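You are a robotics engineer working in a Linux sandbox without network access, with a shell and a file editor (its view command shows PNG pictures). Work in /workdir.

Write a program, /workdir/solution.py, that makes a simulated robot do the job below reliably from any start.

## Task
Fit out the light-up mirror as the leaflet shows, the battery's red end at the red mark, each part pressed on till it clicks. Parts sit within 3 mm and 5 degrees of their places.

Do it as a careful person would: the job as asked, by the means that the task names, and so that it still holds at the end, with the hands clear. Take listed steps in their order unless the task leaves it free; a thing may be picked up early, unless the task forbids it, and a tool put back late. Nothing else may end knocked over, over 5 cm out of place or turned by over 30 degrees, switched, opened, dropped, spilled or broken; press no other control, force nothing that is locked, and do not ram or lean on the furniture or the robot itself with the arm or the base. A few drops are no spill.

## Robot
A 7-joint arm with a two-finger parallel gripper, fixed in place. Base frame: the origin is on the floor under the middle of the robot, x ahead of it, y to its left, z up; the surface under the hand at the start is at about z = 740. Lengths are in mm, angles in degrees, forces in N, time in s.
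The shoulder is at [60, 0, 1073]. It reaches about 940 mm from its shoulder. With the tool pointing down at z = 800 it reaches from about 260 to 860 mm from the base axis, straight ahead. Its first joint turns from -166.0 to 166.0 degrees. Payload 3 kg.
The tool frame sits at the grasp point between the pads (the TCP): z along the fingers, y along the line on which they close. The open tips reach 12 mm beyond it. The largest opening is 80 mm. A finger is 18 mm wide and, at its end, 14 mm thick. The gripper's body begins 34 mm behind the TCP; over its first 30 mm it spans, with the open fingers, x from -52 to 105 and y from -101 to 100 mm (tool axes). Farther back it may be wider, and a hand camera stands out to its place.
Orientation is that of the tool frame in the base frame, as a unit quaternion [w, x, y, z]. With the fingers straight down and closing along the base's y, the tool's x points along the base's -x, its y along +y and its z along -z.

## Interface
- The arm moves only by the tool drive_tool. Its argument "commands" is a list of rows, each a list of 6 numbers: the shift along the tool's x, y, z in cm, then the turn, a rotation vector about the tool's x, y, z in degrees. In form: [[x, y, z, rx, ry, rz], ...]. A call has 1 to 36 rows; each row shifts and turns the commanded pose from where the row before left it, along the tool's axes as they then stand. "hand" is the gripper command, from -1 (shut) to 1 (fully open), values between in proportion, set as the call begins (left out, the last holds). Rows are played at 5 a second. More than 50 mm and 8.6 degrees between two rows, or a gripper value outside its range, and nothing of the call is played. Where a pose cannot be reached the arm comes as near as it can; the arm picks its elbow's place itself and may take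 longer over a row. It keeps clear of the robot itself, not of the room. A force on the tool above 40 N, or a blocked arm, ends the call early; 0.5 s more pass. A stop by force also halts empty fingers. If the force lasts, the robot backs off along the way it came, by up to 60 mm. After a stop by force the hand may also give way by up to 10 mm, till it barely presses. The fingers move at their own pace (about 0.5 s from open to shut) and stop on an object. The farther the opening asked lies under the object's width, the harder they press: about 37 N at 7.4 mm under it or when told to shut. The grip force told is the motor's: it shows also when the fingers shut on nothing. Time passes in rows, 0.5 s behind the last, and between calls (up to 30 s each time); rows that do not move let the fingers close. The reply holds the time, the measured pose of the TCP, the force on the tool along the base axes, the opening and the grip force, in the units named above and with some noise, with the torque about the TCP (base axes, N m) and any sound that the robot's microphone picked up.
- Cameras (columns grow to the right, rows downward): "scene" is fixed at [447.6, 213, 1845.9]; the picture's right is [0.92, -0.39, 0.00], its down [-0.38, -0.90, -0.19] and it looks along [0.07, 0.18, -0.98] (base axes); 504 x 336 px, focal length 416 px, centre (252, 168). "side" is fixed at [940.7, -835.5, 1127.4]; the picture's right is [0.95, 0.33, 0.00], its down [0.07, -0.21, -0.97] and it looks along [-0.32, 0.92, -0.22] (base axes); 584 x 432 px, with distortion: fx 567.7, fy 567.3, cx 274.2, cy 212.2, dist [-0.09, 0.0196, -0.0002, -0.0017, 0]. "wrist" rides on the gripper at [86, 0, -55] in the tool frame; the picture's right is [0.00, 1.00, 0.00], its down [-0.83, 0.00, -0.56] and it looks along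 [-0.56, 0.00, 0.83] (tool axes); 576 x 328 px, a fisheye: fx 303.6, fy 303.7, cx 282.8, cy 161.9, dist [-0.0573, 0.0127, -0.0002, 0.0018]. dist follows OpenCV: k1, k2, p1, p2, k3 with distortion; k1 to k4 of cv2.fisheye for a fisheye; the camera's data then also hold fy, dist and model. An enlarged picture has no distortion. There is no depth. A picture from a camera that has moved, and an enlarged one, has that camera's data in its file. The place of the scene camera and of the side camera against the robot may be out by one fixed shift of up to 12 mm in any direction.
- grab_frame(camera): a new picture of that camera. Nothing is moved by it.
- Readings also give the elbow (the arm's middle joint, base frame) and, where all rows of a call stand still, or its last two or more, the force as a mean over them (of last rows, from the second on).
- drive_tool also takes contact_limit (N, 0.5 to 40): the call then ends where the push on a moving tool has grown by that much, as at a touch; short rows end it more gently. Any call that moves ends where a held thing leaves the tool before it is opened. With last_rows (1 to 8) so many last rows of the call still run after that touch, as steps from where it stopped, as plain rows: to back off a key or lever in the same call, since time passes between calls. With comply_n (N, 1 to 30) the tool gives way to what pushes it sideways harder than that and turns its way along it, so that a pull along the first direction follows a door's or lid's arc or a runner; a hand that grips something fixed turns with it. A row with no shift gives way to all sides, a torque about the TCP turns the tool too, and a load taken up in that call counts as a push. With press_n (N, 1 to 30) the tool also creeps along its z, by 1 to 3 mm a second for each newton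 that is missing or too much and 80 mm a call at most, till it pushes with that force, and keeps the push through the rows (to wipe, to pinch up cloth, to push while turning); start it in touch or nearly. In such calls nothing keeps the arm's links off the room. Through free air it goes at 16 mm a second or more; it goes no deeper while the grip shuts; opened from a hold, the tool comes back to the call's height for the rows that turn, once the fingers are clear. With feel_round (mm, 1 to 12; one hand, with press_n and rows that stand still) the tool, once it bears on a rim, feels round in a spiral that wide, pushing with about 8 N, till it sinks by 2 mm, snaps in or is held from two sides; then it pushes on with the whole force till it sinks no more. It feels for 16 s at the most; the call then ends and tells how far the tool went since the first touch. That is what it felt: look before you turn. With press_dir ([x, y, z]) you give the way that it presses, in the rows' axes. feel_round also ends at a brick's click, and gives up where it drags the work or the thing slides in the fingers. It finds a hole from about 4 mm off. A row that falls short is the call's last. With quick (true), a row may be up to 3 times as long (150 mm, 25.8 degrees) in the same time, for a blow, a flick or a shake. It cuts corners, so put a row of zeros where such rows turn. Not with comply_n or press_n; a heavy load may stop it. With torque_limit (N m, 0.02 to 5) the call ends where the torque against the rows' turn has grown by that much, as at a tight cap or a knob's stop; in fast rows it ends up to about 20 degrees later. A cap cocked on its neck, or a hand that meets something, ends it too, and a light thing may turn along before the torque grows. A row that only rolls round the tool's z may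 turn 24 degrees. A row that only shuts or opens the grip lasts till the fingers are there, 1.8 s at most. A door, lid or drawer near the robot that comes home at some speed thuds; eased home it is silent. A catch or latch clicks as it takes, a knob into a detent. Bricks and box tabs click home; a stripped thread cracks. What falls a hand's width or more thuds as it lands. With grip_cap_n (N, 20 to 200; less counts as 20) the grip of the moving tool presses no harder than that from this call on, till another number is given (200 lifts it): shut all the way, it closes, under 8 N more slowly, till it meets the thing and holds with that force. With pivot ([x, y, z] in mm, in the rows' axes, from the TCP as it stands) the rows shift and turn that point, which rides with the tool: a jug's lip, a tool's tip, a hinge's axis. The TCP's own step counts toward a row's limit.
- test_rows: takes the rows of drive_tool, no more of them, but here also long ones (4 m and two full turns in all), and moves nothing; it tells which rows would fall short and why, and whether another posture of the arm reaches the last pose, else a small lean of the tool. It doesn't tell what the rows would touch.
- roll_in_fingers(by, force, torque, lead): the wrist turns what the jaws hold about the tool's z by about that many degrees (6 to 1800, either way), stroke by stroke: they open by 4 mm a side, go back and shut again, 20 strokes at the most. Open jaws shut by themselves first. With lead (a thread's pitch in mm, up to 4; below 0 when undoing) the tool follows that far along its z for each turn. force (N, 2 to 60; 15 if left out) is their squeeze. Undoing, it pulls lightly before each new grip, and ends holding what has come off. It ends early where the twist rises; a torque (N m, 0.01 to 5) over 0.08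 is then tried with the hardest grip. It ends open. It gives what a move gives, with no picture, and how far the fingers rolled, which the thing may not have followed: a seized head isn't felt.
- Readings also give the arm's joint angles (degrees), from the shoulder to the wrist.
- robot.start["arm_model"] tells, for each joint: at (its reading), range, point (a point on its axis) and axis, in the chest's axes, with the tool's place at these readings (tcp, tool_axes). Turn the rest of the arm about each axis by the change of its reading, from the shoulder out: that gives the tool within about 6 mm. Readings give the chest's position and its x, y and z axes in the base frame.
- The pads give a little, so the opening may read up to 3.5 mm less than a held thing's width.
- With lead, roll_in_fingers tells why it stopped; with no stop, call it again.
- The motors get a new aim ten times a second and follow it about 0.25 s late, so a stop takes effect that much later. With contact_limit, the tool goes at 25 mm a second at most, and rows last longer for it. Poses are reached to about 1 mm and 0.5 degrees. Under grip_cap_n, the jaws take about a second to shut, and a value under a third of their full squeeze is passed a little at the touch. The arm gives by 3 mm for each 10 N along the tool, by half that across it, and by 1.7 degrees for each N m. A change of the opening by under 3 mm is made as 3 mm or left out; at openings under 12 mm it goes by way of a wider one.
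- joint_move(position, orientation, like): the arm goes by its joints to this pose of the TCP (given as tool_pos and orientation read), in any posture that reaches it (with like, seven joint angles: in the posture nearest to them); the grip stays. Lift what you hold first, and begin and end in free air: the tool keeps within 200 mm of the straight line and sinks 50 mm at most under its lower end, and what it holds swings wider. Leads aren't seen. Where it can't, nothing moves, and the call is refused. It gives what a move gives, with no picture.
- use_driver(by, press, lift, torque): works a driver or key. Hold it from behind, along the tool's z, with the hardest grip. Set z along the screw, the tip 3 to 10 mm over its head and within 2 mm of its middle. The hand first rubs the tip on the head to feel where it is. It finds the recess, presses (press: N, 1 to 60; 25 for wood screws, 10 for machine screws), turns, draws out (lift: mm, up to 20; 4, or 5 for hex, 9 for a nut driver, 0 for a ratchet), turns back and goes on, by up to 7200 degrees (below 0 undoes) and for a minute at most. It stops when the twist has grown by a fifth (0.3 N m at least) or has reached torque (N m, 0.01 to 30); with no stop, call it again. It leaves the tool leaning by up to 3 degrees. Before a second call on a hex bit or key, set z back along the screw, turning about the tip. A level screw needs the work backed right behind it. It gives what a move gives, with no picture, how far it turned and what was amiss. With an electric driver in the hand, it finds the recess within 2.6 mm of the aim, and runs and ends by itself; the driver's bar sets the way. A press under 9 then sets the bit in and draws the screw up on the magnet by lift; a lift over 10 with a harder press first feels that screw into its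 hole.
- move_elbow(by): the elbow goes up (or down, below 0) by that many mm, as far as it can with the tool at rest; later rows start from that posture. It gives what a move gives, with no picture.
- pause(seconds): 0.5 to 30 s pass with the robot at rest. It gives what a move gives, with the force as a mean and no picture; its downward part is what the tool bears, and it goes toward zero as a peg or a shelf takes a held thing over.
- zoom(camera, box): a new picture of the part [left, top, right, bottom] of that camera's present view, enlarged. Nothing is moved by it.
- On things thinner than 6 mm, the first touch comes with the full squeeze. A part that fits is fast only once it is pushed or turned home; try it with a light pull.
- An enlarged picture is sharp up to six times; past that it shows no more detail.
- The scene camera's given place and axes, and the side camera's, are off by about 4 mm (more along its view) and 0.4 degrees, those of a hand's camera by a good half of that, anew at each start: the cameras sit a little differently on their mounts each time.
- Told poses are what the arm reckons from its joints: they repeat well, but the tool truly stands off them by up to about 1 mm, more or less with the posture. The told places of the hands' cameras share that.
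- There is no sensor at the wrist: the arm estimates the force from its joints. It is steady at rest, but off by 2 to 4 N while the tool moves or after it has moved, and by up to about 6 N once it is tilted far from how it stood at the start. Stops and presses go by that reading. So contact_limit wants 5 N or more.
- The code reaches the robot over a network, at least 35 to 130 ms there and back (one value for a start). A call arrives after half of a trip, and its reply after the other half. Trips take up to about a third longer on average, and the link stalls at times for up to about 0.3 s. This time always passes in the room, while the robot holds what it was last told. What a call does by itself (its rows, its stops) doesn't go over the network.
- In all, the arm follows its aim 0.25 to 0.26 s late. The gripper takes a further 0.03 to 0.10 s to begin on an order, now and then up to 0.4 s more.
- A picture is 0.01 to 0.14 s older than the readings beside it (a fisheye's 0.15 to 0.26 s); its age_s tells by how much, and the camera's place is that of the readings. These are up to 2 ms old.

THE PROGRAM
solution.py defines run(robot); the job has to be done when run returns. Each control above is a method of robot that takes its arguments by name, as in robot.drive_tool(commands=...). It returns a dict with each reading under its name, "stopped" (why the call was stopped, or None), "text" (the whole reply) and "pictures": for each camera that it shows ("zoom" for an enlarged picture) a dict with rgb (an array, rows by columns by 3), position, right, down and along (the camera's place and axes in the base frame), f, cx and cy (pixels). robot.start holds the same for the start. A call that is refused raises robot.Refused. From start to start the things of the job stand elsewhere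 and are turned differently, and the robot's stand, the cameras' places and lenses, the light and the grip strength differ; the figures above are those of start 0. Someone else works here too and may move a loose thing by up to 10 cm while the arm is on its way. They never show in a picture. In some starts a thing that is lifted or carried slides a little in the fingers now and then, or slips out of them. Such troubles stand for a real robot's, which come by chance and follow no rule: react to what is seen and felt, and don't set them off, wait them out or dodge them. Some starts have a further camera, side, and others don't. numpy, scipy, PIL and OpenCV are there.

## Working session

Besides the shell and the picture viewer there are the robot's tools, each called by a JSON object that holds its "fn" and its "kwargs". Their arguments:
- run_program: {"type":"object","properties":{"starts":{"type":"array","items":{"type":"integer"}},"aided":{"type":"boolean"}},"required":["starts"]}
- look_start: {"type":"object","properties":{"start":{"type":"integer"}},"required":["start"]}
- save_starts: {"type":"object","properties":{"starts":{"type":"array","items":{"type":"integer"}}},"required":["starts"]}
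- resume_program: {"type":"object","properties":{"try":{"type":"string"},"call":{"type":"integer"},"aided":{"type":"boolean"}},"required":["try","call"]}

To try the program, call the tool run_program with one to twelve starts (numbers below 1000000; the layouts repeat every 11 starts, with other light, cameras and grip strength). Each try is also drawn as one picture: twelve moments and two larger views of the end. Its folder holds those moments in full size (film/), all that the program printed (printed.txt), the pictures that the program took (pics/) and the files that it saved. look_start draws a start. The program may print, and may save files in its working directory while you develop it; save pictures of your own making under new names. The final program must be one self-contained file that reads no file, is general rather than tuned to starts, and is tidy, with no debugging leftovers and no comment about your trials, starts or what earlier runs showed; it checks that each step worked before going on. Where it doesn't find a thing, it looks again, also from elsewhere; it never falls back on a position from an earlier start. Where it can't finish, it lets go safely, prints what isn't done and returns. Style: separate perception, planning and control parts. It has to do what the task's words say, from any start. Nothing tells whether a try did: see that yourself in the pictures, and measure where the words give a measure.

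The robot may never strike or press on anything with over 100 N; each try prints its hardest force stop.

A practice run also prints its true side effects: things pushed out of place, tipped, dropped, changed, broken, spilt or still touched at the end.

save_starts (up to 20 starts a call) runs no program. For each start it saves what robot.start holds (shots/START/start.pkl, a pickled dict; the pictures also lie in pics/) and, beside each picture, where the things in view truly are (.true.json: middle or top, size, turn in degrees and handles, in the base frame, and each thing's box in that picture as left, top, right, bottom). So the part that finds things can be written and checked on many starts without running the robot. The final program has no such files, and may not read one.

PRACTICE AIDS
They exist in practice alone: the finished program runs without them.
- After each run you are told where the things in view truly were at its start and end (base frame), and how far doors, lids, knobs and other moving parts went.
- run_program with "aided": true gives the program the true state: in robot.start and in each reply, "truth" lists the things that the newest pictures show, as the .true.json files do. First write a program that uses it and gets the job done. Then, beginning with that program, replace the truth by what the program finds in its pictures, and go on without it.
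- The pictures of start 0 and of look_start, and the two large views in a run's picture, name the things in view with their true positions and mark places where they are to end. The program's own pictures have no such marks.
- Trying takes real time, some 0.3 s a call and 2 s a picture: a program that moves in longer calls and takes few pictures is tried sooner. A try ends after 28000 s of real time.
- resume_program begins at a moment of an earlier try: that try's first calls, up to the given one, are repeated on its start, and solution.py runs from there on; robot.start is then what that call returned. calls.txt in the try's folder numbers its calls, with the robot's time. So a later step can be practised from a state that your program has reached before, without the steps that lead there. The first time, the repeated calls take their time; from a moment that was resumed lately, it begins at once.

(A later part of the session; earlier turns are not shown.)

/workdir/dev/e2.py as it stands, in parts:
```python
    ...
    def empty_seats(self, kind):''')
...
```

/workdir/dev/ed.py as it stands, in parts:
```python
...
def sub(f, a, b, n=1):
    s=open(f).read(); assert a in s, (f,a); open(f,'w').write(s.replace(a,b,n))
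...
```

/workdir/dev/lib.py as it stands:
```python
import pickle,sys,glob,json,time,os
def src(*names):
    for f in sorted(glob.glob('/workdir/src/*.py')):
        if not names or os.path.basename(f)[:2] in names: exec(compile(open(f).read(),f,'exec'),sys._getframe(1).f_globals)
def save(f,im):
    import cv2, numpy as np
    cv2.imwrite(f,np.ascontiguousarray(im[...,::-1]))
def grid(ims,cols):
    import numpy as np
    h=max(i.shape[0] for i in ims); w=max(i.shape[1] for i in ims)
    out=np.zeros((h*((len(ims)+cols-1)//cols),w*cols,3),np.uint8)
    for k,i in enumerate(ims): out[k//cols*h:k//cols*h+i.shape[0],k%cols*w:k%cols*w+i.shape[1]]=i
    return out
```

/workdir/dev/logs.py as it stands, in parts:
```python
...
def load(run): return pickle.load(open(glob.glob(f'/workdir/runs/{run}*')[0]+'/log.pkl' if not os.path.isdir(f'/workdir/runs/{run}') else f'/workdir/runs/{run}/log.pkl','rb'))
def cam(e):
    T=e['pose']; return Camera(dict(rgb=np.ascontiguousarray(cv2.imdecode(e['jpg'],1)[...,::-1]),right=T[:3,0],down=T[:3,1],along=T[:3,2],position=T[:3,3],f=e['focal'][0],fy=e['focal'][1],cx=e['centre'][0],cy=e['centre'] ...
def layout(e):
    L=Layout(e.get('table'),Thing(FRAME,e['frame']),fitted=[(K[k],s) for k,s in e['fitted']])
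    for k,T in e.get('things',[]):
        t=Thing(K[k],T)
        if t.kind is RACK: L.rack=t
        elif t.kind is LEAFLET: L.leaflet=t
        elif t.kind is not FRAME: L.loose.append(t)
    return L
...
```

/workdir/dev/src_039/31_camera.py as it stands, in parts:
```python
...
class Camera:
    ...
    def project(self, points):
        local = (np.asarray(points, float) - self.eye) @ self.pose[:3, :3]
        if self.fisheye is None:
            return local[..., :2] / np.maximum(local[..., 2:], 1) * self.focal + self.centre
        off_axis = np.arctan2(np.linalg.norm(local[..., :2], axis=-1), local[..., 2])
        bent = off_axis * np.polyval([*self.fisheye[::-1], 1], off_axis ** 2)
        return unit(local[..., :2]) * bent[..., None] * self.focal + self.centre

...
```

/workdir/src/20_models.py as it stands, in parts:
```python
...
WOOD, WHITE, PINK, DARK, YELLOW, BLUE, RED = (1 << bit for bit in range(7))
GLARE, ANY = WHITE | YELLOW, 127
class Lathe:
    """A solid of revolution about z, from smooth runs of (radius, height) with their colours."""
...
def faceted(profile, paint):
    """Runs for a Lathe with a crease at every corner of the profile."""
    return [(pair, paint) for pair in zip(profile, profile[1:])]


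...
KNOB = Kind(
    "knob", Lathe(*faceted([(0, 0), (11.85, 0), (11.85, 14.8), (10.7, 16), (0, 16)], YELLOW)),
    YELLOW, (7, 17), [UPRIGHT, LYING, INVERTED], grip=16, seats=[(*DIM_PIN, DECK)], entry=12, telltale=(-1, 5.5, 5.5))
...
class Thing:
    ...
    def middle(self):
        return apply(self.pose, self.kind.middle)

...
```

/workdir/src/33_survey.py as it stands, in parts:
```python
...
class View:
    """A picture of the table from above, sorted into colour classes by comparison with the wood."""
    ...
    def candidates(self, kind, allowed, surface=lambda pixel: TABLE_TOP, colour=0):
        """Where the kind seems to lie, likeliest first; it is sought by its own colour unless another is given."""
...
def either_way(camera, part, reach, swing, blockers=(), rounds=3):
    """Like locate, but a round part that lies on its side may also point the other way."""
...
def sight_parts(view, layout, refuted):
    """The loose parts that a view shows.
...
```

View /workdir/m1.png

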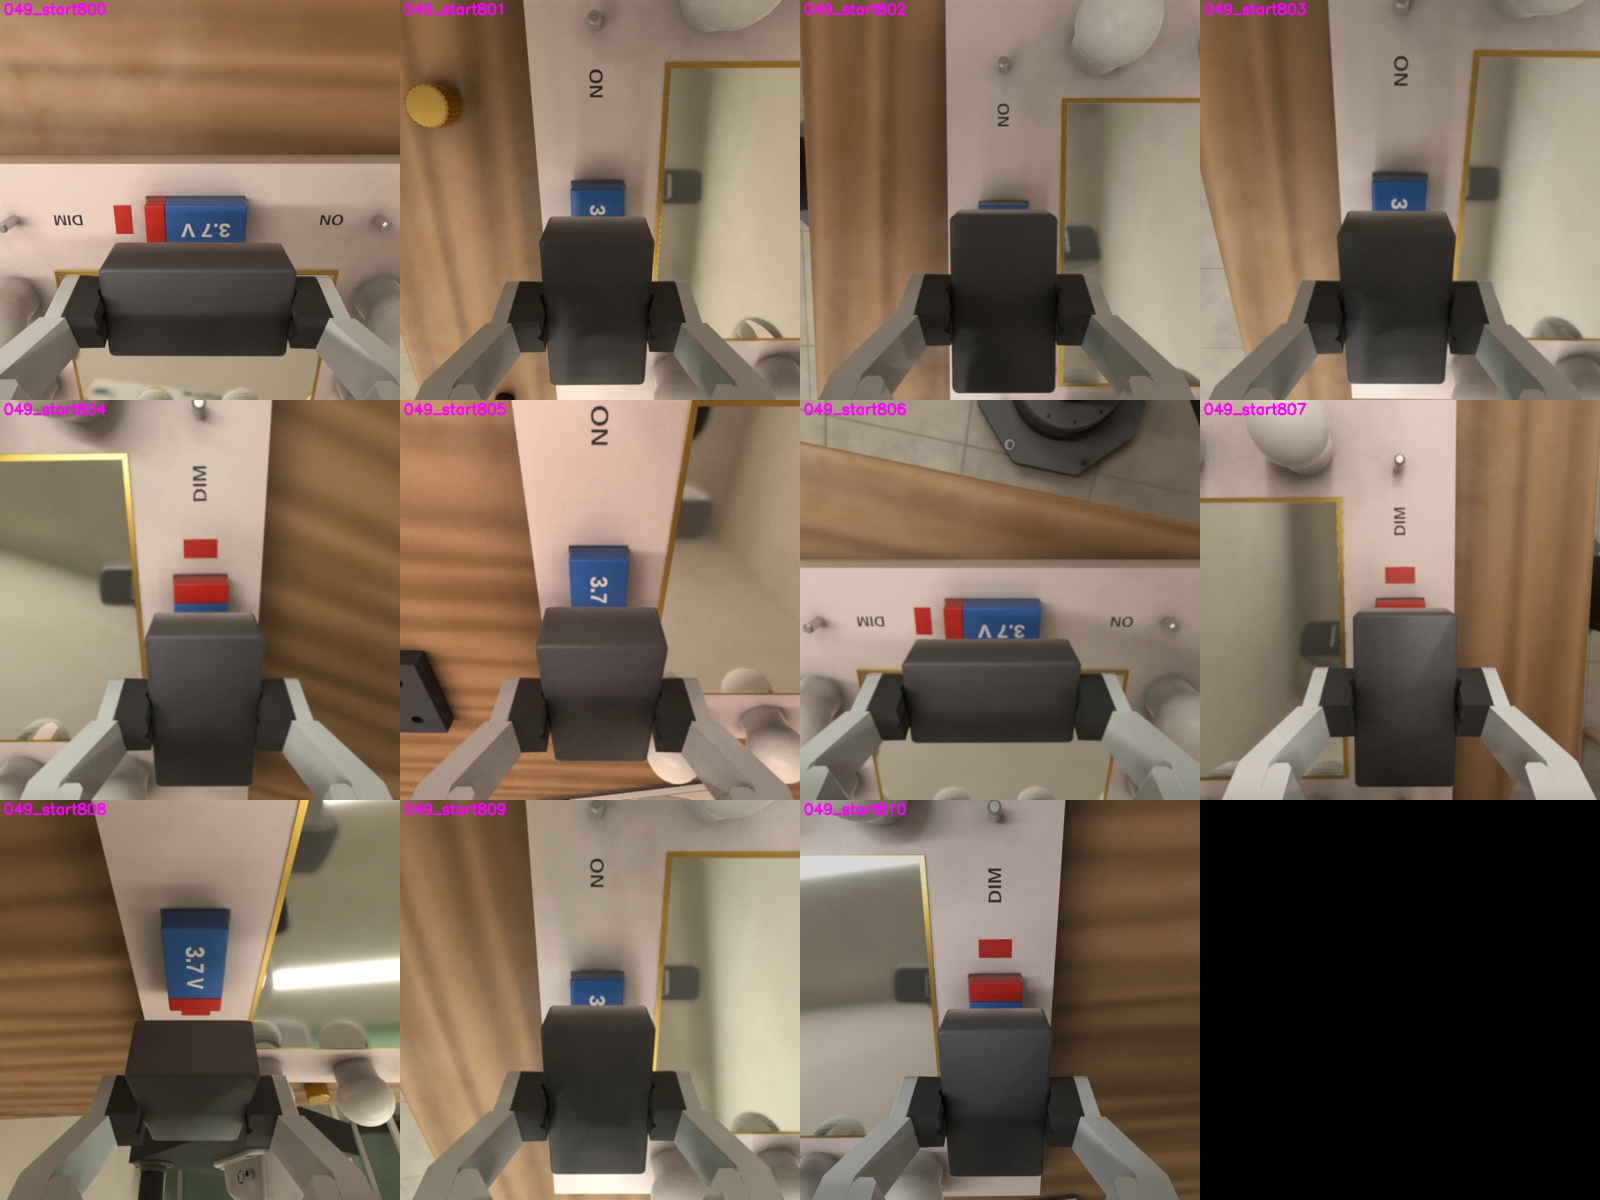

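```bash
cd /workdir && cat src/33_survey.py; grep -n "survey" runs/049_start807/printed.txt; cat dev/t27.py dev/logs.py
```

```text
def filled(mask):
    return ndimage.binary_fill_holes(mask)


def opened(mask, size):
    return cv2.morphologyEx(mask.astype(np.uint8), cv2.MORPH_OPEN, np.ones((size, size))) > 0


def widened(mask, size):
    return cv2.dilate(mask.astype(np.uint8), np.ones((2 * int(size) + 1,) * 2)) > 0


def find_table(camera):
    """Points all over the table, which is the hull of the large warm-coloured areas."""
    red, _, blue = np.moveaxis(np.log(camera.tone + 8), -1, 0)
    warm = cv2.threshold(np.clip((red - blue) * 250, 0, 255).astype(np.uint8), 0, 1, cv2.THRESH_OTSU)[1]
    labels, _ = ndimage.label(opened(warm, 5))
    areas = np.bincount(labels.ravel(), minlength=2)[1:]
    wood = np.isin(labels, 1 + np.flatnonzero(areas >= 0.25 * areas.max()))
    top = cv2.fillConvexPoly(np.zeros_like(warm), cv2.convexHull(cv2.findNonZero(wood.astype(np.uint8))), 1)
    return camera.hit(np.argwhere(top[::3, ::3])[:, ::-1] * 3 + 0.5, TABLE_TOP)


class View:
    """A picture of the table from above, sorted into colour classes by comparison with the wood."""

    def __init__(self, camera, table, blockers=()):
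        self.camera = camera
        self.scale = camera.scale_at(camera.hit(camera.size / 2, TABLE_TOP))
        self.table = self.cover(table).astype(np.uint8)
        self.clear = self.table > 0
        for cloud in blockers:
            self.clear &= ~self.cover(cloud)
        red, green, blue = np.moveaxis(np.log(camera.tone + 8), -1, 0)
        wood = np.abs(red - blue - np.percentile((red - blue)[self.clear], 80)) < 0.2
        u, v, light = (band - np.median(band[wood & self.clear]) for band in (red - green, green - blue, green))
        self.redness, self.warmth = u - 0.55 * v, u + v
        self.classes = np.select(
            [self.redness > 0.25, (v - 1.8 * u > 0.22) & (v > -0.12), u + v < -0.85, u + v > -0.29,
             (camera.tone[..., :2] > 235).all(-1), light > 0.28],
            [RED, YELLOW, BLUE, WOOD, GLARE, WHITE], DARK).astype(np.uint8)

    def cover(self, points):
        """The pixels that a convex cloud of points covers."""
        mask, points = np.zeros(self.camera.size[::-1], np.uint8), points[self.camera.depth(points) > 20]
        return (cv2.fillConvexPoly(mask, silhouette(self.camera, points), 1) if len(points) else mask) > 0

    def at(self, points, image=None):
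        """The classes seen at points, or another image's values; 0 outside the picture."""
        image = self.classes if image is None else image
        pixels = np.floor(self.camera.project(points)).astype(int)
        inside = pixels.clip(0, self.camera.size - 1)
        return image[inside[..., 1], inside[..., 0]] * (inside == pixels).all(-1)

    def learn_frame(self, frame):
        """Sets the tints of the frame and its glass apart from white and dark, so that parts on them stand out."""
        area = self.cover(frame.hull)
        pale, dark = area & (self.classes == WHITE), area & (self.classes == DARK)
        if pale.any():
            redness, warmth = (cv2.GaussianBlur(tint, (0, 0), 1.5) for tint in (self.redness, self.warmth))
            self.classes[pale & (redness > np.median(redness[pale]) - 0.035)] = PINK
            self.classes[dark & (warmth > np.median(warmth[pale]) + 0.015)] = PINK

    def patches(self, kind, allowed, colour):
        """Pixels at the middles of patches that have the colour and the kind's breadth."""
        mask = cv2.morphologyEx((self.classes & colour > 0).astype(np.uint8), cv2.MORPH_CLOSE, np.ones((3, 3)))
        mask = (filled(mask & self.table) if kind.breadth[1] > 20 else mask) & allowed
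        coarse = max(1, int(kind.breadth[0] * self.scale / 5))
        radius = cv2.distanceTransform(np.pad(mask[::coarse, ::coarse], 1).astype(np.uint8), cv2.DIST_L2, 5)
        radius = radius[1:-1, 1:-1] * coarse / self.scale
        spread = kind.breadth[0] * self.scale / coarse
        smooth = cv2.GaussianBlur(radius, (0, 0), spread)
        peaks = (smooth == ndimage.maximum_filter(smooth, 2 * int(spread) + 3))
        return np.argwhere(peaks & (radius > kind.breadth[0]) & (radius < kind.breadth[1]))[:, ::-1] * coarse + 0.5

    def likeness(self, thing, shifts):
        """How well the colours in and round the thing match it, for each of the shifts."""
        shape, camera = thing.kind.shape, self.camera
        facing = (unit(apply(inverse(thing.pose), camera.eye) - shape.points) * shape.normals).sum(1)
        area = np.cumsum(shape.areas * facing.clip(0) * (facing > 0.25) * (shape.paints != ANY))
        chosen = np.searchsorted(area, (np.arange(151) + 0.5) / 151 * area[-1])
        seen = self.at(apply(thing.pose, shape.points[chosen]) + shifts[:, None])
        inside = np.where(seen == 0, 0.7, seen & shape.paints[chosen] > 0).mean(1)
        outline = camera.project(apply(thing.pose, shape.hull[::len(shape.hull) // 150 + 1]))
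        outline = outline[ConvexHull(outline).vertices]
        outline = np.vstack([outline, outline[:1]])
        length = np.r_[0, np.cumsum(np.linalg.norm(np.diff(outline, axis=0), axis=1))]
        ring = np.stack([np.interp(np.linspace(0, length[-1], 60), length, line) for line in outline.T], 1)
        ring += unit(ring - ring.mean(0)) * self.scale * (2 + 0.04 * thing.kind.size.max())
        ring = camera.hit(ring, thing.middle[2]) + shifts[:, None]
        spill = (self.at(ring) & thing.kind.colour > 0) & (self.at(ring, self.table) > 0)
        return inside - 0.6 * spill.mean(1)

    def match(self, kind, rest, spot, yaws):
        """The best likeness of the kind lying near the spot, and the thing that gives it."""
        reach, swing = 0.35 * kind.size.max(), 180 / len(yaws)
        for _ in range(3):
            shifts = lattice(*[np.linspace(-reach, reach, 7)] * 2, [0])
            scores = np.array([self.likeness(Thing(kind, flat(*spot, yaw) @ rest), shifts) for yaw in yaws])
            row, column = np.unravel_index(scores.argmax(), scores.shape)
            spot, yaw = spot + shifts[column], yaws[row]
            yaws = yaw + swing * np.linspace(-1, 1, 5) if len(yaws) > 1 else yaws
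            reach, swing = reach / 3, swing / 2
        return scores.max(), Thing(kind, flat(*spot, yaw) @ rest)

    def candidates(self, kind, allowed, surface=lambda pixel: TABLE_TOP, colour=0):
        """Where the kind seems to lie, likeliest first; it is sought by its own colour unless another is given."""
        found = []
        for pixel in self.patches(kind, allowed, colour or kind.colour):
            for rest in kind.rests[:kind.usual]:
                floor = surface(pixel)
                spot = np.r_[self.camera.hit(pixel, floor + apply(rest, kind.middle)[2])[:2], floor]
                period = 180 if len(kind.spins) in (2, 4) else 360
                yaws = [0] if Thing(kind, rest).stands_round else np.arange(0, period, period / 16)
                found.append(self.match(kind, rest, spot, yaws))
        return sorted(found, key=lambda entry: -entry[0])


def find_frame(view, fitted):
    """The frame, told from its likenesses and turned the right way by its edges; else None."""
    tried = []
    for _, rough in view.candidates(FRAME, view.clear)[:3]:
        for spin in FRAME.spins:
            tried.append(locate(view.camera, Thing(FRAME, rough.pose @ turn(Z, spin)), 24, 8, fitted=fitted, rounds=4))
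    frame, quality = likeliest(tried)
    return frame if quality > 0.45 else None


def find_rack(view, allowed):
    for likeness, rough in view.candidates(RACK, allowed)[:1]:
        if likeness > 0.7:
            return locate(view.camera, rough, 8, 5)[0]
    return None


def find_leaflet(view, allowed):
    """The leaning sheet whose foot, laid along a side of the largest pale patch, covers it best."""
    labels, count = ndimage.label(opened(filled((view.classes != WOOD) & allowed), int(50 * view.scale)))
    if not count:
        return None
    patch = labels == 1 + np.argmax(ndimage.sum(view.classes == WHITE, labels, range(1, count + 1)))
    outline = cv2.convexHull(cv2.findNonZero(patch.astype(np.uint8)))
    corners = view.camera.hit(cv2.approxPolyDP(outline, 8 * view.scale, True)[:, 0], TABLE_TOP)
    tried = []
    for a, b in zip(corners, np.roll(corners, 1, axis=0)):
        yaw = bearing(b - a) + 180 * (np.cross(b - a, corners.mean(0) - a)[2] < 0)
        for along in np.linspace(-0.5, 0.5, 5) * (LEAFLET.size[0] - np.linalg.norm(b - a)):
            sheet = Thing(LEAFLET, flat(*(a + b) / 2, yaw) @ shift(along, 0, 0) @ LEAFLET.rests[0])
            sheet.pose = shift(*sheet.middle - apply(sheet.pose, [0, -LEAFLET.size[1] / 2, 0])) @ sheet.pose
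            sheet.pose[2, 3] = TABLE_TOP + LEAFLET.rests[0][2, 3]
            covered = view.cover(sheet.hull) & allowed
            tried.append((sheet, (covered & patch).sum() / (covered | patch).sum()))
    sheet, share = likeliest(tried)
    return locate(view.camera, sheet, 30, 6, rounds=4)[0] if share > 0.55 else None


def floor_under(point, platforms):
    """The height of the frame, its glass or the rack if the point is over one of them, else the table's."""
    return max((T[2, 3] + shape.hull[:, 2].max() for thing in platforms for shape, T in solids_of(thing)
                if isinstance(shape, Block) and (np.abs(apply(inverse(T), point)) < shape.hull.max(0))[:2].all()),
               default=TABLE_TOP)


def reversed_part(part):
    """The part turned end for end about its widest place."""
    centre = shift(*apply(part.pose, Z * part.kind.waist))
    return Thing(part.kind, centre @ turn(Z, 180) @ inverse(centre) @ part.pose)


def either_way(camera, part, reach, swing, blockers=(), rounds=3):
    """Like locate, but a round part that lies on its side may also point the other way."""
    tried = [locate(camera, part, reach, swing, blockers, rounds=rounds)]
    if part.kind.round and not part.stands_round:
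        other, quality = locate(camera, reversed_part(tried[0][0]), 3, 15, blockers, rounds=rounds)
        tried.append((other, quality - 0.04))
    return likeliest(tried)


def more_parts(view, layout, known, refuted, allowed, colour):
    """The known loose parts and those that the view adds, at most as many of each kind as it has empty seats.

    Refuted parts are earlier sightings that a closer look did not bear out.
    """
    def surface(pixel):
        return floor_under(view.camera.hit(pixel, TABLE_TOP + DECK + 10), layout.platforms)

    def missing(kind):
        return sum(part.kind is kind for part in parts) < len(layout.empty_seats(kind))

    parts, tried = list(known), []
    for kind in filter(missing, PARTS):
        for likeness, rough in view.candidates(kind, allowed, surface, colour):
            if likeness > 0.55 and np.linalg.norm(rough.middle[:2]) < REACH:
                part, quality = either_way(view.camera, rough, 3, 12, rounds=2)
                doubt = sum(other.kind is kind and overlap(part, other) for other in refuted)
                tried.append((likeness + 0.7 * quality + 0.2 * (part.rest == 0) - 0.25 * min(doubt, 2), part))
    for score, part in sorted(tried, key=lambda entry: -entry[0]):
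        if score > 1.05 and missing(part.kind) and not any(overlap(part, other) for other in parts):
            parts.append(part)
    return parts


def find_clutter(view, allowed):
    """Points over whatever else stands on the table; what is broad or runs off it counts as tall."""
    labels, _ = ndimage.label(opened((view.classes != WOOD) & allowed, int(9 * view.scale) + 1))
    at_the_edge = widened(view.table == 0, 20 * view.scale) & opened(labels > 0, int(22 * view.scale))
    broad = np.isin(labels, labels[at_the_edge | opened(labels > 0, int(45 * view.scale))])
    pixels = np.argwhere(labels[::2, ::2]) * 2
    points = view.camera.hit(pixels[:, ::-1], TABLE_TOP)
    return points + np.where(broad[tuple(pixels.T)], TALL, 45)[:, None] * Z


def sight_parts(view, layout, refuted):
    """The loose parts that a view shows.

    Those missing on the table are sought on the frame and the rack, and then as patches of any colour.
    """
    view.learn_frame(layout.frame)
    allowed = view.clear & ~view.cover(layout.leaflet.hull) if layout.leaflet else view.clear
    for shape, T in FITTINGS + layout.on_frame():
        allowed = allowed & ~view.cover(apply(layout.frame.pose @ T, shape.hull))
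    platforms, parts = np.any([view.cover(thing.hull) for thing in layout.platforms], 0), []
    for area, colour in ((~platforms, 0), (widened(platforms, 40 * view.scale), 0), (~platforms, ANY & ~WOOD)):
        parts = more_parts(view, layout, parts, refuted, allowed & area, colour)
    return parts


def read_layout(view, layout, refuted):
    """Brings the layout up to date with a view of the whole table; False if it shows no frame."""
    frame = find_frame(view, layout.on_frame())
    if frame is None:
        return False
    if layout.frame is None or np.abs(frame.hull - layout.frame.hull).max() > 3:
        layout.frame = frame
    allowed = view.clear & ~view.cover(frame.hull)
    layout.leaflet = find_leaflet(view, allowed) or layout.leaflet
    layout.rack = find_rack(view, allowed) or layout.rack
    layout.loose = sight_parts(view, layout, refuted)
    for thing in (layout.leaflet, layout.rack, *layout.loose, *(layout.seated(*entry) for entry in layout.fitted)):
        allowed = allowed & ~view.cover(thing.hull) if thing else allowed
    layout.clutter = find_clutter(view, ~widened(~allowed, 3 * view.scale))
    return True
1:  #0 survey True [8, 8, 1, 1, 1, 1] odd [] [392.2, 402.5, 753.0]
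9:  #6 survey True [8, 8, 1, 1, 1, 1] odd [] [396.9, 396.1, 753.0]
209:  #78 survey True [0, 0, 0, 0, 1, 0] odd [] [398.0, 395.8, 753.0]
226:  #85 survey True [0, 0, 0, 0, 0, 0] odd [] [398.0, 395.8, 753.0]
227:  #86 survey True [0, 0, 0, 0, 0, 0] odd [] [398.0, 395.8, 753.0]
232:  #88 survey True [0, 0, 0, 0, 0, 0] odd [] [398.0, 395.8, 753.0]
233:  #89 survey True [0, 0, 0, 0, 0, 0] odd [] [398.0, 395.8, 753.0]
234:  #90 survey True [0, 0, 0, 0, 0, 0] odd [] [398.0, 395.8, 753.0]
from logs import *
g=load(sys.argv[1]); ims=[]
for i in map(int,sys.argv[2:]):
    e=g[i]; im=picture(e,i)
    if e['tag']=='survey':
        c=cam(e); p=c.project(e['frame'][:3,3]).astype(int); k=300
        im=np.pad(im,((k,k),(k,k),(0,0)))[p[1]:p[1]+2*k,p[0]:p[0]+2*k]
    ims.append(cv2.resize(im,(480,480),interpolation=cv2.INTER_AREA))
save('/workdir/m1.png',grid(ims,min(3,len(ims))))
from lib import *; src('10','20','31','32','33','34','41','42'); exec(open('/workdir/dev/dbg.py').read())
K={k.name:k for k in [*PARTS,FRAME,RACK,LEAFLET]}
def load(run): return pickle.load(open(glob.glob(f'/workdir/runs/{run}*')[0]+'/log.pkl' if not os.path.isdir(f'/workdir/runs/{run}') else f'/workdir/runs/{run}/log.pkl','rb'))
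def cam(e):
    T=e['pose']; return Camera(dict(rgb=np.ascontiguousarray(cv2.imdecode(e['jpg'],1)[...,::-1]),right=T[:3,0],down=T[:3,1],along=T[:3,2],position=T[:3,3],f=e['focal'][0],fy=e['focal'][1],cx=e['centre'][0],cy=e['centre'][1]))
def layout(e):
    L=Layout(e.get('table'),Thing(FRAME,e['frame']),fitted=[(K[k],s) for k,s in e['fitted']])
    for k,T in e.get('things',[]):
        t=Thing(K[k],T)
        if t.kind is RACK: L.rack=t
        elif t.kind is LEAFLET: L.leaflet=t
        elif t.kind is not FRAME: L.loose.append(t)
    return L
def fb(e): return [apply(e['tool'],f) for f in fingers(e['gap'])]
def picture(e,i=''):
    c=cam(e); im=c.rgb.copy(); G=(0,255,0)
    if e['tag']=='survey':
        L=layout(e)
        for k,T in e['things']: draw(c,solids_of(Thing(K[k],T),L.on_frame()),im=im,colour=G)
    elif e['tag']=='frame': draw(c,solids_of(Thing(FRAME,e['found']),layout(e).on_frame()),e['blockers'],im,G)
    elif e['tag']=='marks': draw(c,solids_of(Thing(FRAME,e['frame'])),e['blockers'],im,G)
    elif 'found' in e: draw(c,[(K[e['kind']].shape,e['found'])],fb(e),im,G)
    cv2.putText(im,f"{i} {e['tag']} {e.get('q',0):.2f}",(5,20),0,.7,(255,0,255),2)
    return im
def kinematics():
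    return Kinematics(pickle.load(open('/workdir/shots/0/start.pkl','rb')))
if __name__=='__main__':
    g=load(sys.argv[1]); ims=[picture(g[int(i)],i) for i in sys.argv[2:]]
    save('/workdir/m1.png',grid(ims,min(3,len(ims))))
```

```bash
cd /workdir/dev && cat > t40.py <<'EOF'
from logs import *
g=load('049_start807'); ims=[]
for i,spot in ((6,[595,-13,750]),(78,[595,-13,750]),(88,[681,-38,750])):
    e=g[i]; c=cam(e); L=layout(e); v=View(c,e['table'])
    p=c.project(np.array(spot,float)).astype(int); k=40
    im=c.rgb[p[1]-k:p[1]+k,p[0]-k:p[0]+k]
    cl=v.classes[p[1]-k:p[1]+k,p[0]-k:p[0]+k]
    pal={RED:(255,0,0),YELLOW:(255,255,0),BLUE:(0,0,255),WOOD:(120,70,20),GLARE:(0,255,255),WHITE:(255,255,255),DARK:(0,0,0)}
    col=np.zeros_like(im)
    for kk,cc in pal.items(): col[cl==kk]=cc
    ims+=[cv2.resize(im,(400,400),interpolation=cv2.INTER_CUBIC),cv2.resize(col,(400,400),interpolation=cv2.INTER_NEAREST)]
    print(i,[ (n,np.round(T[:3,3])) for n,T in e['things'] if n=='knob'], v.scale)
    for colour in (0,ANY&~WOOD):
        for lk,r in v.candidates(KNOB,v.clear,colour=colour):
            if np.linalg.norm(r.middle[:2]-spot[:2])<30:
                part,q=either_way(c,r,3,12,rounds=2); print('  ',colour,round(lk,2),r.rest,np.round(r.middle),round(q,2))
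save('/workdir/m1.png',grid(ims,2))
EOF
python t40.py; grep -n -A12 "^KNOB\|^def knob" ../src/20_models.py; grep -n "GLARE" ../src/*.py
```

```text
6 [('knob', array([598., -12., 740.]))] 0.922534412676894
   0 0.91 1 [599. -10. 752.] 0.77
   0 0.75 0 [597.  -9. 748.] 0.92
   126 0.91 1 [598. -10. 752.] 0.8
   126 0.75 0 [597. -10. 748.] 0.92
78 [] 0.922534412676894
   126 0.28 1 [592.  -8. 752.] 0.7
   126 0.26 0 [596.  -8. 748.] 0.92
88 [] 0.922534412676894
   126 0.32 1 [681. -26. 752.] 0.72
   126 0.3 0 [683. -31. 748.] 0.95
172:KNOB = Kind(
173-    "knob", Lathe(*faceted([(0, 0), (11.85, 0), (11.85, 14.8), (10.7, 16), (0, 16)], YELLOW)),
174-    YELLOW, (7, 17), [UPRIGHT, LYING, INVERTED], grip=16, seats=[(*DIM_PIN, DECK)], entry=12, telltale=(-1, 5.5, 5.5))
175-PARTS = [LAMP, GLOBE, BATTERY, COVER, BUTTON, KNOB]
176-
177-
178-def frame_paint(points):
179-    to_socket = np.linalg.norm(points[:, None, :2] - np.array(SOCKETS), axis=-1).min(1)
180-    inner = (np.abs(points[:, :2] - [0, -20]) < [135, 105]).all(1)
181-    return np.where(inner | (to_socket < 25), ANY, WHITE | PINK)
182-
183-
184-FRAME = Kind("frame", slab(296, 266, DECK, frame_paint, 2.5), ANY & ~WOOD, (90, 170), [UPRIGHT],
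../src/20_models.py:11:GLARE, ANY = WHITE | YELLOW, 127
../src/33_survey.py:41:            [RED, YELLOW, BLUE, WOOD, GLARE, WHITE], DARK).astype(np.uint8)
```

View /workdir/m1.png

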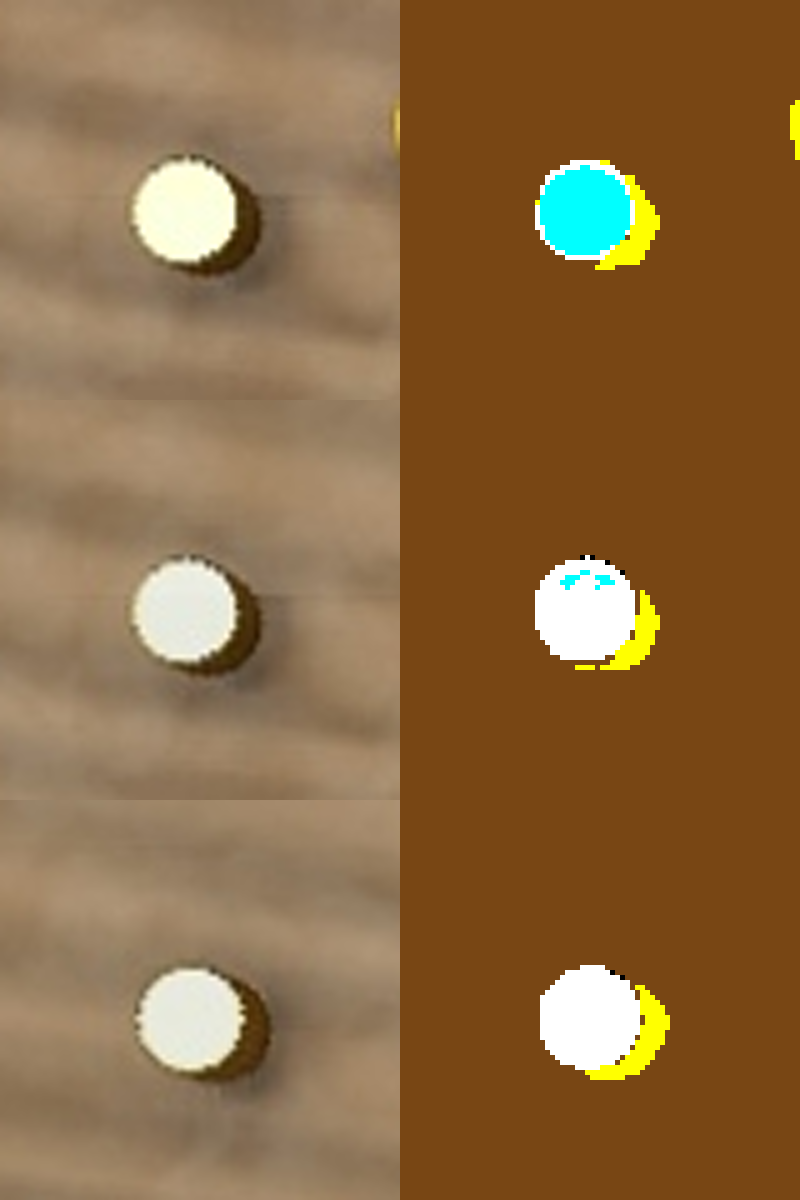

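```bash
cd /workdir && sed -n 1,200p src/20_models.py; cat dev/ed.py
```

```text
# ======================================================================================
# Models of the things and of the hand
# ======================================================================================

TABLE_TOP = 740.0
REACH = 1020.0   # from the base's axis; no part lies farther out
TALL = 330.0     # nothing on the table is taller

# Colour classes, as bits, so that a surface can allow several.
WOOD, WHITE, PINK, DARK, YELLOW, BLUE, RED = (1 << bit for bit in range(7))
GLARE, ANY = WHITE | YELLOW, 127


class Lathe:
    """A solid of revolution about z, from smooth runs of (radius, height) with their colours."""

    def __init__(self, *runs):
        profile, normals, paints = [], [], []
        for run, paint in runs:
            run = np.array(run, float)
            length = np.r_[0, np.cumsum(np.linalg.norm(np.diff(run, axis=0), axis=1))]
            at = spaced(0, length[-1], 1.2)
            profile.append(np.stack([np.interp(at, length, column) for column in run.T], 1))
            normals.append(unit(np.gradient(profile[-1], axis=0))[:, ::-1] * [1, -1])
            paints += [paint] * len(at)
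        self.creases = np.cumsum([len(run) for run in profile])[:-1] - 1
        profile, normals = np.vstack(profile), np.vstack(normals)
        self.radial = heading(np.linspace(0, 360, 73))
        self.mesh = profile[:, None, :1] * self.radial + profile[:, None, 1:] * Z
        self.mesh_normals = normals[:, None, :1] * self.radial + normals[:, None, 1:] * Z
        self.points, self.normals = self.mesh.reshape(-1, 3), self.mesh_normals.reshape(-1, 3)
        self.paints = np.repeat(paints, 73)
        self.areas = np.repeat(profile[:, 0], 73) * 0.1
        self.hull = self.points[ConvexHull(self.points).vertices]
        self.low = profile[:, 1].min() - 1
        corners = np.vstack([profile, profile[::-1] * [-1, 1]]) + [30, -self.low]
        section = cv2.fillPoly(np.zeros((600, 600), np.uint8), [np.rint(corners * 10).astype(np.int32)], 1)
        self.section = cv2.erode(section, np.ones((5, 5)))[:, 300:] > 0

    def contains(self, points):
        row = np.clip((points[..., 2] - self.low) * 10, 0, 599).astype(int)
        column = np.clip(np.hypot(points[..., 0], points[..., 1]) * 10, 0, 299).astype(int)
        return self.section[row, column]

    def edges(self, eye):
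        """Points on the outline and the creases seen from the eye, and their tangents."""
        facing = ((eye - self.mesh) * self.mesh_normals).sum(-1)
        smooth = np.setdiff1d(np.arange(len(facing) - 1), self.creases)
        points, tangents = [], []
        for a, b in ((np.s_[:, :-1], np.s_[:, 1:]), (smooth, smooth + 1)):
            flips = facing[a] * facing[b] < 0
            w = (facing[a][flips] / (facing[a][flips] - facing[b][flips]))[:, None]
            points.append(self.mesh[a][flips] * (1 - w) + self.mesh[b][flips] * w)
            normals = self.mesh_normals[a][flips] * (1 - w) + self.mesh_normals[b][flips] * w
            tangents.append(np.cross(normals, eye - points[-1]))
        for i in self.creases:
            seen = (np.maximum(facing[i], facing[i + 1]) > 0)[:-1:2]
            points.append(self.mesh[i, :-1:2][seen])
            tangents.append(np.cross(Z, self.radial[:-1:2][seen]))
        points, tangents = np.vstack(points), unit(np.vstack(tangents))
        sight = points[:, None] + unit(eye - points)[:, None] * np.arange(0.6, 45, 1.2)[:, None]
        seen = ~self.contains(sight).any(1)
        return points[seen], tangents[seen]


class Block:
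    """A box between two corners; with no height it is a rectangle drawn on a surface."""

    def __init__(self, low, high, paint=lambda points: ANY, step=1.5):
        bounds = np.array([low, high], float).T
        self.hull = lattice(*bounds)
        ticks = [spaced(*pair, step) for pair in bounds]
        points, normals, lines = [], [], []
        for i, j, k in ((0, 1, 2), (1, 2, 0), (2, 0, 1)):
            for side in (0, 1):
                points.append(lattice(*[[bounds[n, side]] if n == i else ticks[n] for n in range(3)]))
                normals += [np.eye(3)[i] * (2 * side - 1)] * len(points[-1])
                for other in (0, 1) if low[2] < high[2] else (1,) if j == 2 else (0, 1):
                    if low[2] == high[2] and i == 2 and side == 0:
                        continue
                    for along in ticks[k][1:-1]:
                        point = np.empty(3)
                        point[[i, j, k]] = bounds[i, side], bounds[j, other], along
                        lines.append([point, np.eye(3)[k], normals[-1], np.eye(3)[j] * (2 * other - 1)])
        self.points, self.normals, self.lines = np.vstack(points), np.array(normals), np.array(lines)
        self.paints = np.broadcast_to(paint(self.points), len(self.points))
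        self.areas = np.full(len(self.points), step ** 2)

    def edges(self, eye):
        points, tangents = self.lines[:, 0], self.lines[:, 1]
        seen = (np.einsum("ik,ijk->ij", eye - points, self.lines[:, 2:]) > 0).any(1)
        return points[seen], tangents[seen]


def arc(radius, centre, first, last):
    return (np.array(centre) + radius * heading(np.linspace(first, last, 40))[:, :2]).tolist()


def faceted(profile, paint):
    """Runs for a Lathe with a crease at every corner of the profile."""
    return [(pair, paint) for pair in zip(profile, profile[1:])]


def slab(length, width, height, paint=lambda points: ANY, step=1.5):
    return Block((-length / 2, -width / 2, 0), (length / 2, width / 2, height), paint, step)


def resting(shape, *turns):
    """The pose of a shape that is turned and then stands on z = 0, its middle over the origin."""
    T = np.linalg.multi_dot([np.eye(4), np.eye(4), *turns])
    middle = apply(T, (shape.hull.min(0) + shape.hull.max(0)) / 2)
    return shift(-middle[0], -middle[1], -apply(T, shape.hull)[:, 2].min()) @ T


@dataclass(eq=False)
class Kind:
    """A sort of thing. Its z points up once it is fitted."""
    name: str
    shape: object
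    colour: int               # its main colour class
    breadth: tuple            # least and greatest radius of that colour's patch, seen from above
    rests: list               # ways it lies on a level surface, the most usual ones first
    usual: int = 2            # how many of these a view from afar has to tell apart
    grip: float = 0.0         # height on its z at which the pads take it
    seats: list = field(default_factory=list)   # its places, in the frame's axes
    spins: tuple = tuple(range(0, 360, 15))     # turns about its z that leave it the same
    entry: float = 0.0        # how far over its place it first meets the frame
    head: object = None       # what shows of it once it is fitted, if not all of it
    telltale: tuple = None    # if its top (1) or underside (-1) alone has marks: which, and how far out in x and y

    def __post_init__(self):
        self.head = self.head or self.shape
        self.rests = [resting(self.shape, *turns) for turns in self.rests]
        self.size = np.ptp(self.shape.hull, axis=0)
        self.middle = self.shape.hull.min(0) + self.size / 2
        self.round = isinstance(self.shape, Lathe)
        widest = self.shape.hull[np.abs(self.shape.hull[:, 1]) > 0.49 * self.size[1], 2]
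        self.waist = (widest.min() + widest.max()) / 2


UPRIGHT, INVERTED, LYING = [], [turn(X, 180)], [turn(Y, 90)]
ON_A_SIDE = [[turn(X, 90)], [turn(X, -90)]]
SOCKETS = [(-116, 100), (-39, 100), (39, 100), (116, 100), (-116, 27), (116, 27), (-116, -46), (116, -46)]
BAY, ON_PIN, DIM_PIN, RED_MARK = (0, -100), (-105, -100), (105, -100), (42, -100)
DECK = 26.0   # height of the frame's top
METAL = ANY & ~YELLOW

LAMP_PIN = faceted([(0, -10), (3.35, -10), (4.35, -9), (4.35, 0)], METAL)
LAMP_HEAD = [*faceted([(4.35, 0), (8, 0), (8, 5.1)], WHITE | PINK | DARK),
             ([(7.9, 5.1), *arc(3.4, (4.5, 14.8), 0, 90), (0, 18.2)], YELLOW)]
LAMP = Kind(
    "lamp", Lathe(*LAMP_PIN, *LAMP_HEAD), YELLOW, (4, 11.5), [LYING, INVERTED], grip=14.5,
    seats=[(*at, DECK + 12) for at in SOCKETS], entry=10, head=Lathe(*LAMP_HEAD))
GLOBE = Kind(
    "globe",
    Lathe(*faceted([(11.9, -16), (11.9, -25), (12.9, -26), (15.3, -26)], WHITE | DARK | PINK),
          ([(15.3, -26), *arc(19.5, (0, 0), -38.3, 90)], WHITE)),
    WHITE, (10, 24), [[turn(Y, tilt)] for tilt in (85.3, 0, 157, 125)], usual=4, grip=0,
    seats=[(*at, DECK + 26) for at in SOCKETS], entry=30)
GLOBE.rests = [raised(rest, -1.0 * (rest[2, 2] < 0.9)) for rest in GLOBE.rests]   # it lies on a facet
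BATTERY = Kind(
    "battery", slab(53.5, 27.6, 22, lambda points: np.where(points[:, 0] > 16.7, RED, BLUE | DARK | WHITE)),
    BLUE, (6, 22), [UPRIGHT, *ON_A_SIDE, INVERTED], grip=22, seats=[(*BAY, DECK - 9)], spins=(0,), entry=9,
    head=Block((-26.75, -13.8, 9), (26.75, 13.8, 22)), telltale=(1, 13, 9))
COVER = Kind(
    "cover", slab(61, 35, 17.7, lambda points: DARK | WHITE),
    DARK, (8, 26), [UPRIGHT, *ON_A_SIDE, INVERTED], grip=16, seats=[(*BAY, DECK)], spins=(0, 180), entry=14,
    telltale=(-1, 25, 12))
BUTTON = Kind(
    "button", Lathe(*faceted([(0, 0), (9, 0), (9, 13), (8, 14), (0, 14)], DARK)),
    DARK, (5, 13), [UPRIGHT, LYING, INVERTED], grip=14, seats=[(*ON_PIN, DECK)], entry=10, telltale=(-1, 4.5, 4.5))
KNOB = Kind(
    "knob", Lathe(*faceted([(0, 0), (11.85, 0), (11.85, 14.8), (10.7, 16), (0, 16)], YELLOW)),
    YELLOW, (7, 17), [UPRIGHT, LYING, INVERTED], grip=16, seats=[(*DIM_PIN, DECK)], entry=12, telltale=(-1, 5.5, 5.5))
PARTS = [LAMP, GLOBE, BATTERY, COVER, BUTTON, KNOB]


def frame_paint(points):
    to_socket = np.linalg.norm(points[:, None, :2] - np.array(SOCKETS), axis=-1).min(1)
    inner = (np.abs(points[:, :2] - [0, -20]) < [135, 105]).all(1)
    return np.where(inner | (to_socket < 25), ANY, WHITE | PINK)


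FRAME = Kind("frame", slab(296, 266, DECK, frame_paint, 2.5), ANY & ~WOOD, (90, 170), [UPRIGHT],
             spins=(0, 90, 180, 270))
RACK = Kind("rack", slab(172, 88, 15, lambda points: DARK, 2.5), DARK, (30, 55), [UPRIGHT], spins=(0, 180))
LEAFLET = Kind("leaflet", slab(420, 297, 0, lambda points: ANY & ~WOOD, 2.5), ANY & ~WOOD, (55, 220),
               [[turn(X, 60)]], spins=(0,))

SOCKET = Lathe(*faceted([(11.5, 0), (11.5, 11), (10.5, 12), (5.75, 12), (4.75, 11), (4.75, 0)], YELLOW))
FITTINGS = [(SOCKET, shift(*at, DECK)) for at in SOCKETS] + [
    (Lathe(*faceted([(3, 0), (3, height - 1), (2, height), (0, height)], METAL)), shift(*at, DECK))
    for at, height in ((ON_PIN, 10), (DIM_PIN, 12))]
MARKINGS = [(slab(176, 138, 0), shift(0, 3, DECK + 0.4)), (slab(170, 132, 0), shift(0, 3, DECK + 1.2)),
            (slab(55.2, 29.5, 0), shift(*BAY, DECK - 0.4)), (slab(9.6, 17.6, 0), shift(*RED_MARK, DECK))]


@dataclass(eq=False)
class Thing:
    kind: Kind
import os; os.chdir('/workdir/src')
def sub(f, a, b, n=1):
    s=open(f).read(); assert a in s, (f,a); open(f,'w').write(s.replace(a,b,n))
def between(f,a,b,new):
    s=open(f).read(); i=s.index(a); j=s.index(b,i) if b else len(s); open(f,'w').write(s[:i]+new+s[j:])
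G,M,C,E,S,U,KI,P,A,J='10_geometry.py 20_models.py 31_camera.py 32_edges.py 33_survey.py 34_closeups.py 41_kinematics.py 42_planner.py 51_arm.py 60_job.py'.split()
```

```bash
cd /workdir/dev && rm -rf src_049 && cp -r ../src src_049 && python - <<'EOF'
from ed import *
sub(M,'''    "knob", Lathe(*faceted([(0, 0), (11.85, 0), (11.85, 14.8), (10.7, 16), (0, 16)], YELLOW)),''','''    "knob", Lathe(*faceted([(0, 0), (11.85, 0), (11.85, 14.8), (10.7, 16)], YELLOW), ([(10.7, 16), (0, 16)], GLARE)),''')
EOF
cat > t41.py <<'EOF'
from logs import *
new=KNOB.shape.paints.copy(); old=np.full_like(new,YELLOW)
n=d=0
for run in sys.argv[1:]:
    g=load(run)
    for i,e in enumerate(g):
        if e['tag']!='survey' or e['frame'] is None: continue
        out=[]
        for paints in (old,new):
            KNOB.shape.paints=paints
            L=layout(e); v=View(cam(e),e['table'])
            if not L.empty_seats(KNOB): break
            out.append(sorted((p.kind.name,p.rest,*np.round(p.middle[:2]).tolist()) for p in sight_parts(v,L,[])))
        n+=1
        if out and out[0]!=out[1]:
            d+=1; print(run,i,'old',[p for p in out[0] if p not in out[1]],'new',[p for p in out[1] if p not in out[0]],flush=True)
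print(n,d)
EOF
export OMP_NUM_THREADS=1 OPENBLAS_NUM_THREADS=1
(timeout 560 python t41.py $(cd ../runs; ls -d 049_*) > t41a.txt 2>&1 &) ; timeout 560 python t41.py $(cd ../runs; ls -d 048_*) > t41b.txt 2>&1; cat t41a.txt t41b.txt
```

```text
049_start807 78 old [] new [('knob', 0, 598.0, -12.0)]
049_start807 85 old [] new [('knob', 0, 598.0, -12.0)]
049_start807 86 old [] new [('knob', 0, 599.0, -12.0)]
049_start807 88 old [] new [('knob', 0, 685.0, -34.0)]
049_start807 89 old [] new [('knob', 0, 685.0, -34.0)]
049_start807 90 old [] new [('knob', 0, 685.0, -34.0)]
36 6
```

```bash
cd /workdir/dev && export OMP_NUM_THREADS=1 OPENBLAS_NUM_THREADS=1; cat t41b.txt; for r in ../runs/048_*; do grep -c " survey " $r/printed.txt; done | xargs
(timeout 570 python t41.py 048_start710 048_start709 048_start708 > t41a.txt 2>&1 &) ; timeout 570 python t41.py 048_start707 048_start706 048_start705 > t41b.txt 2>&1; sleep 5; cat t41a.txt t41b.txt
```

```text
15 24 10 8 28 12 15 14 10 9 29
41 0
```

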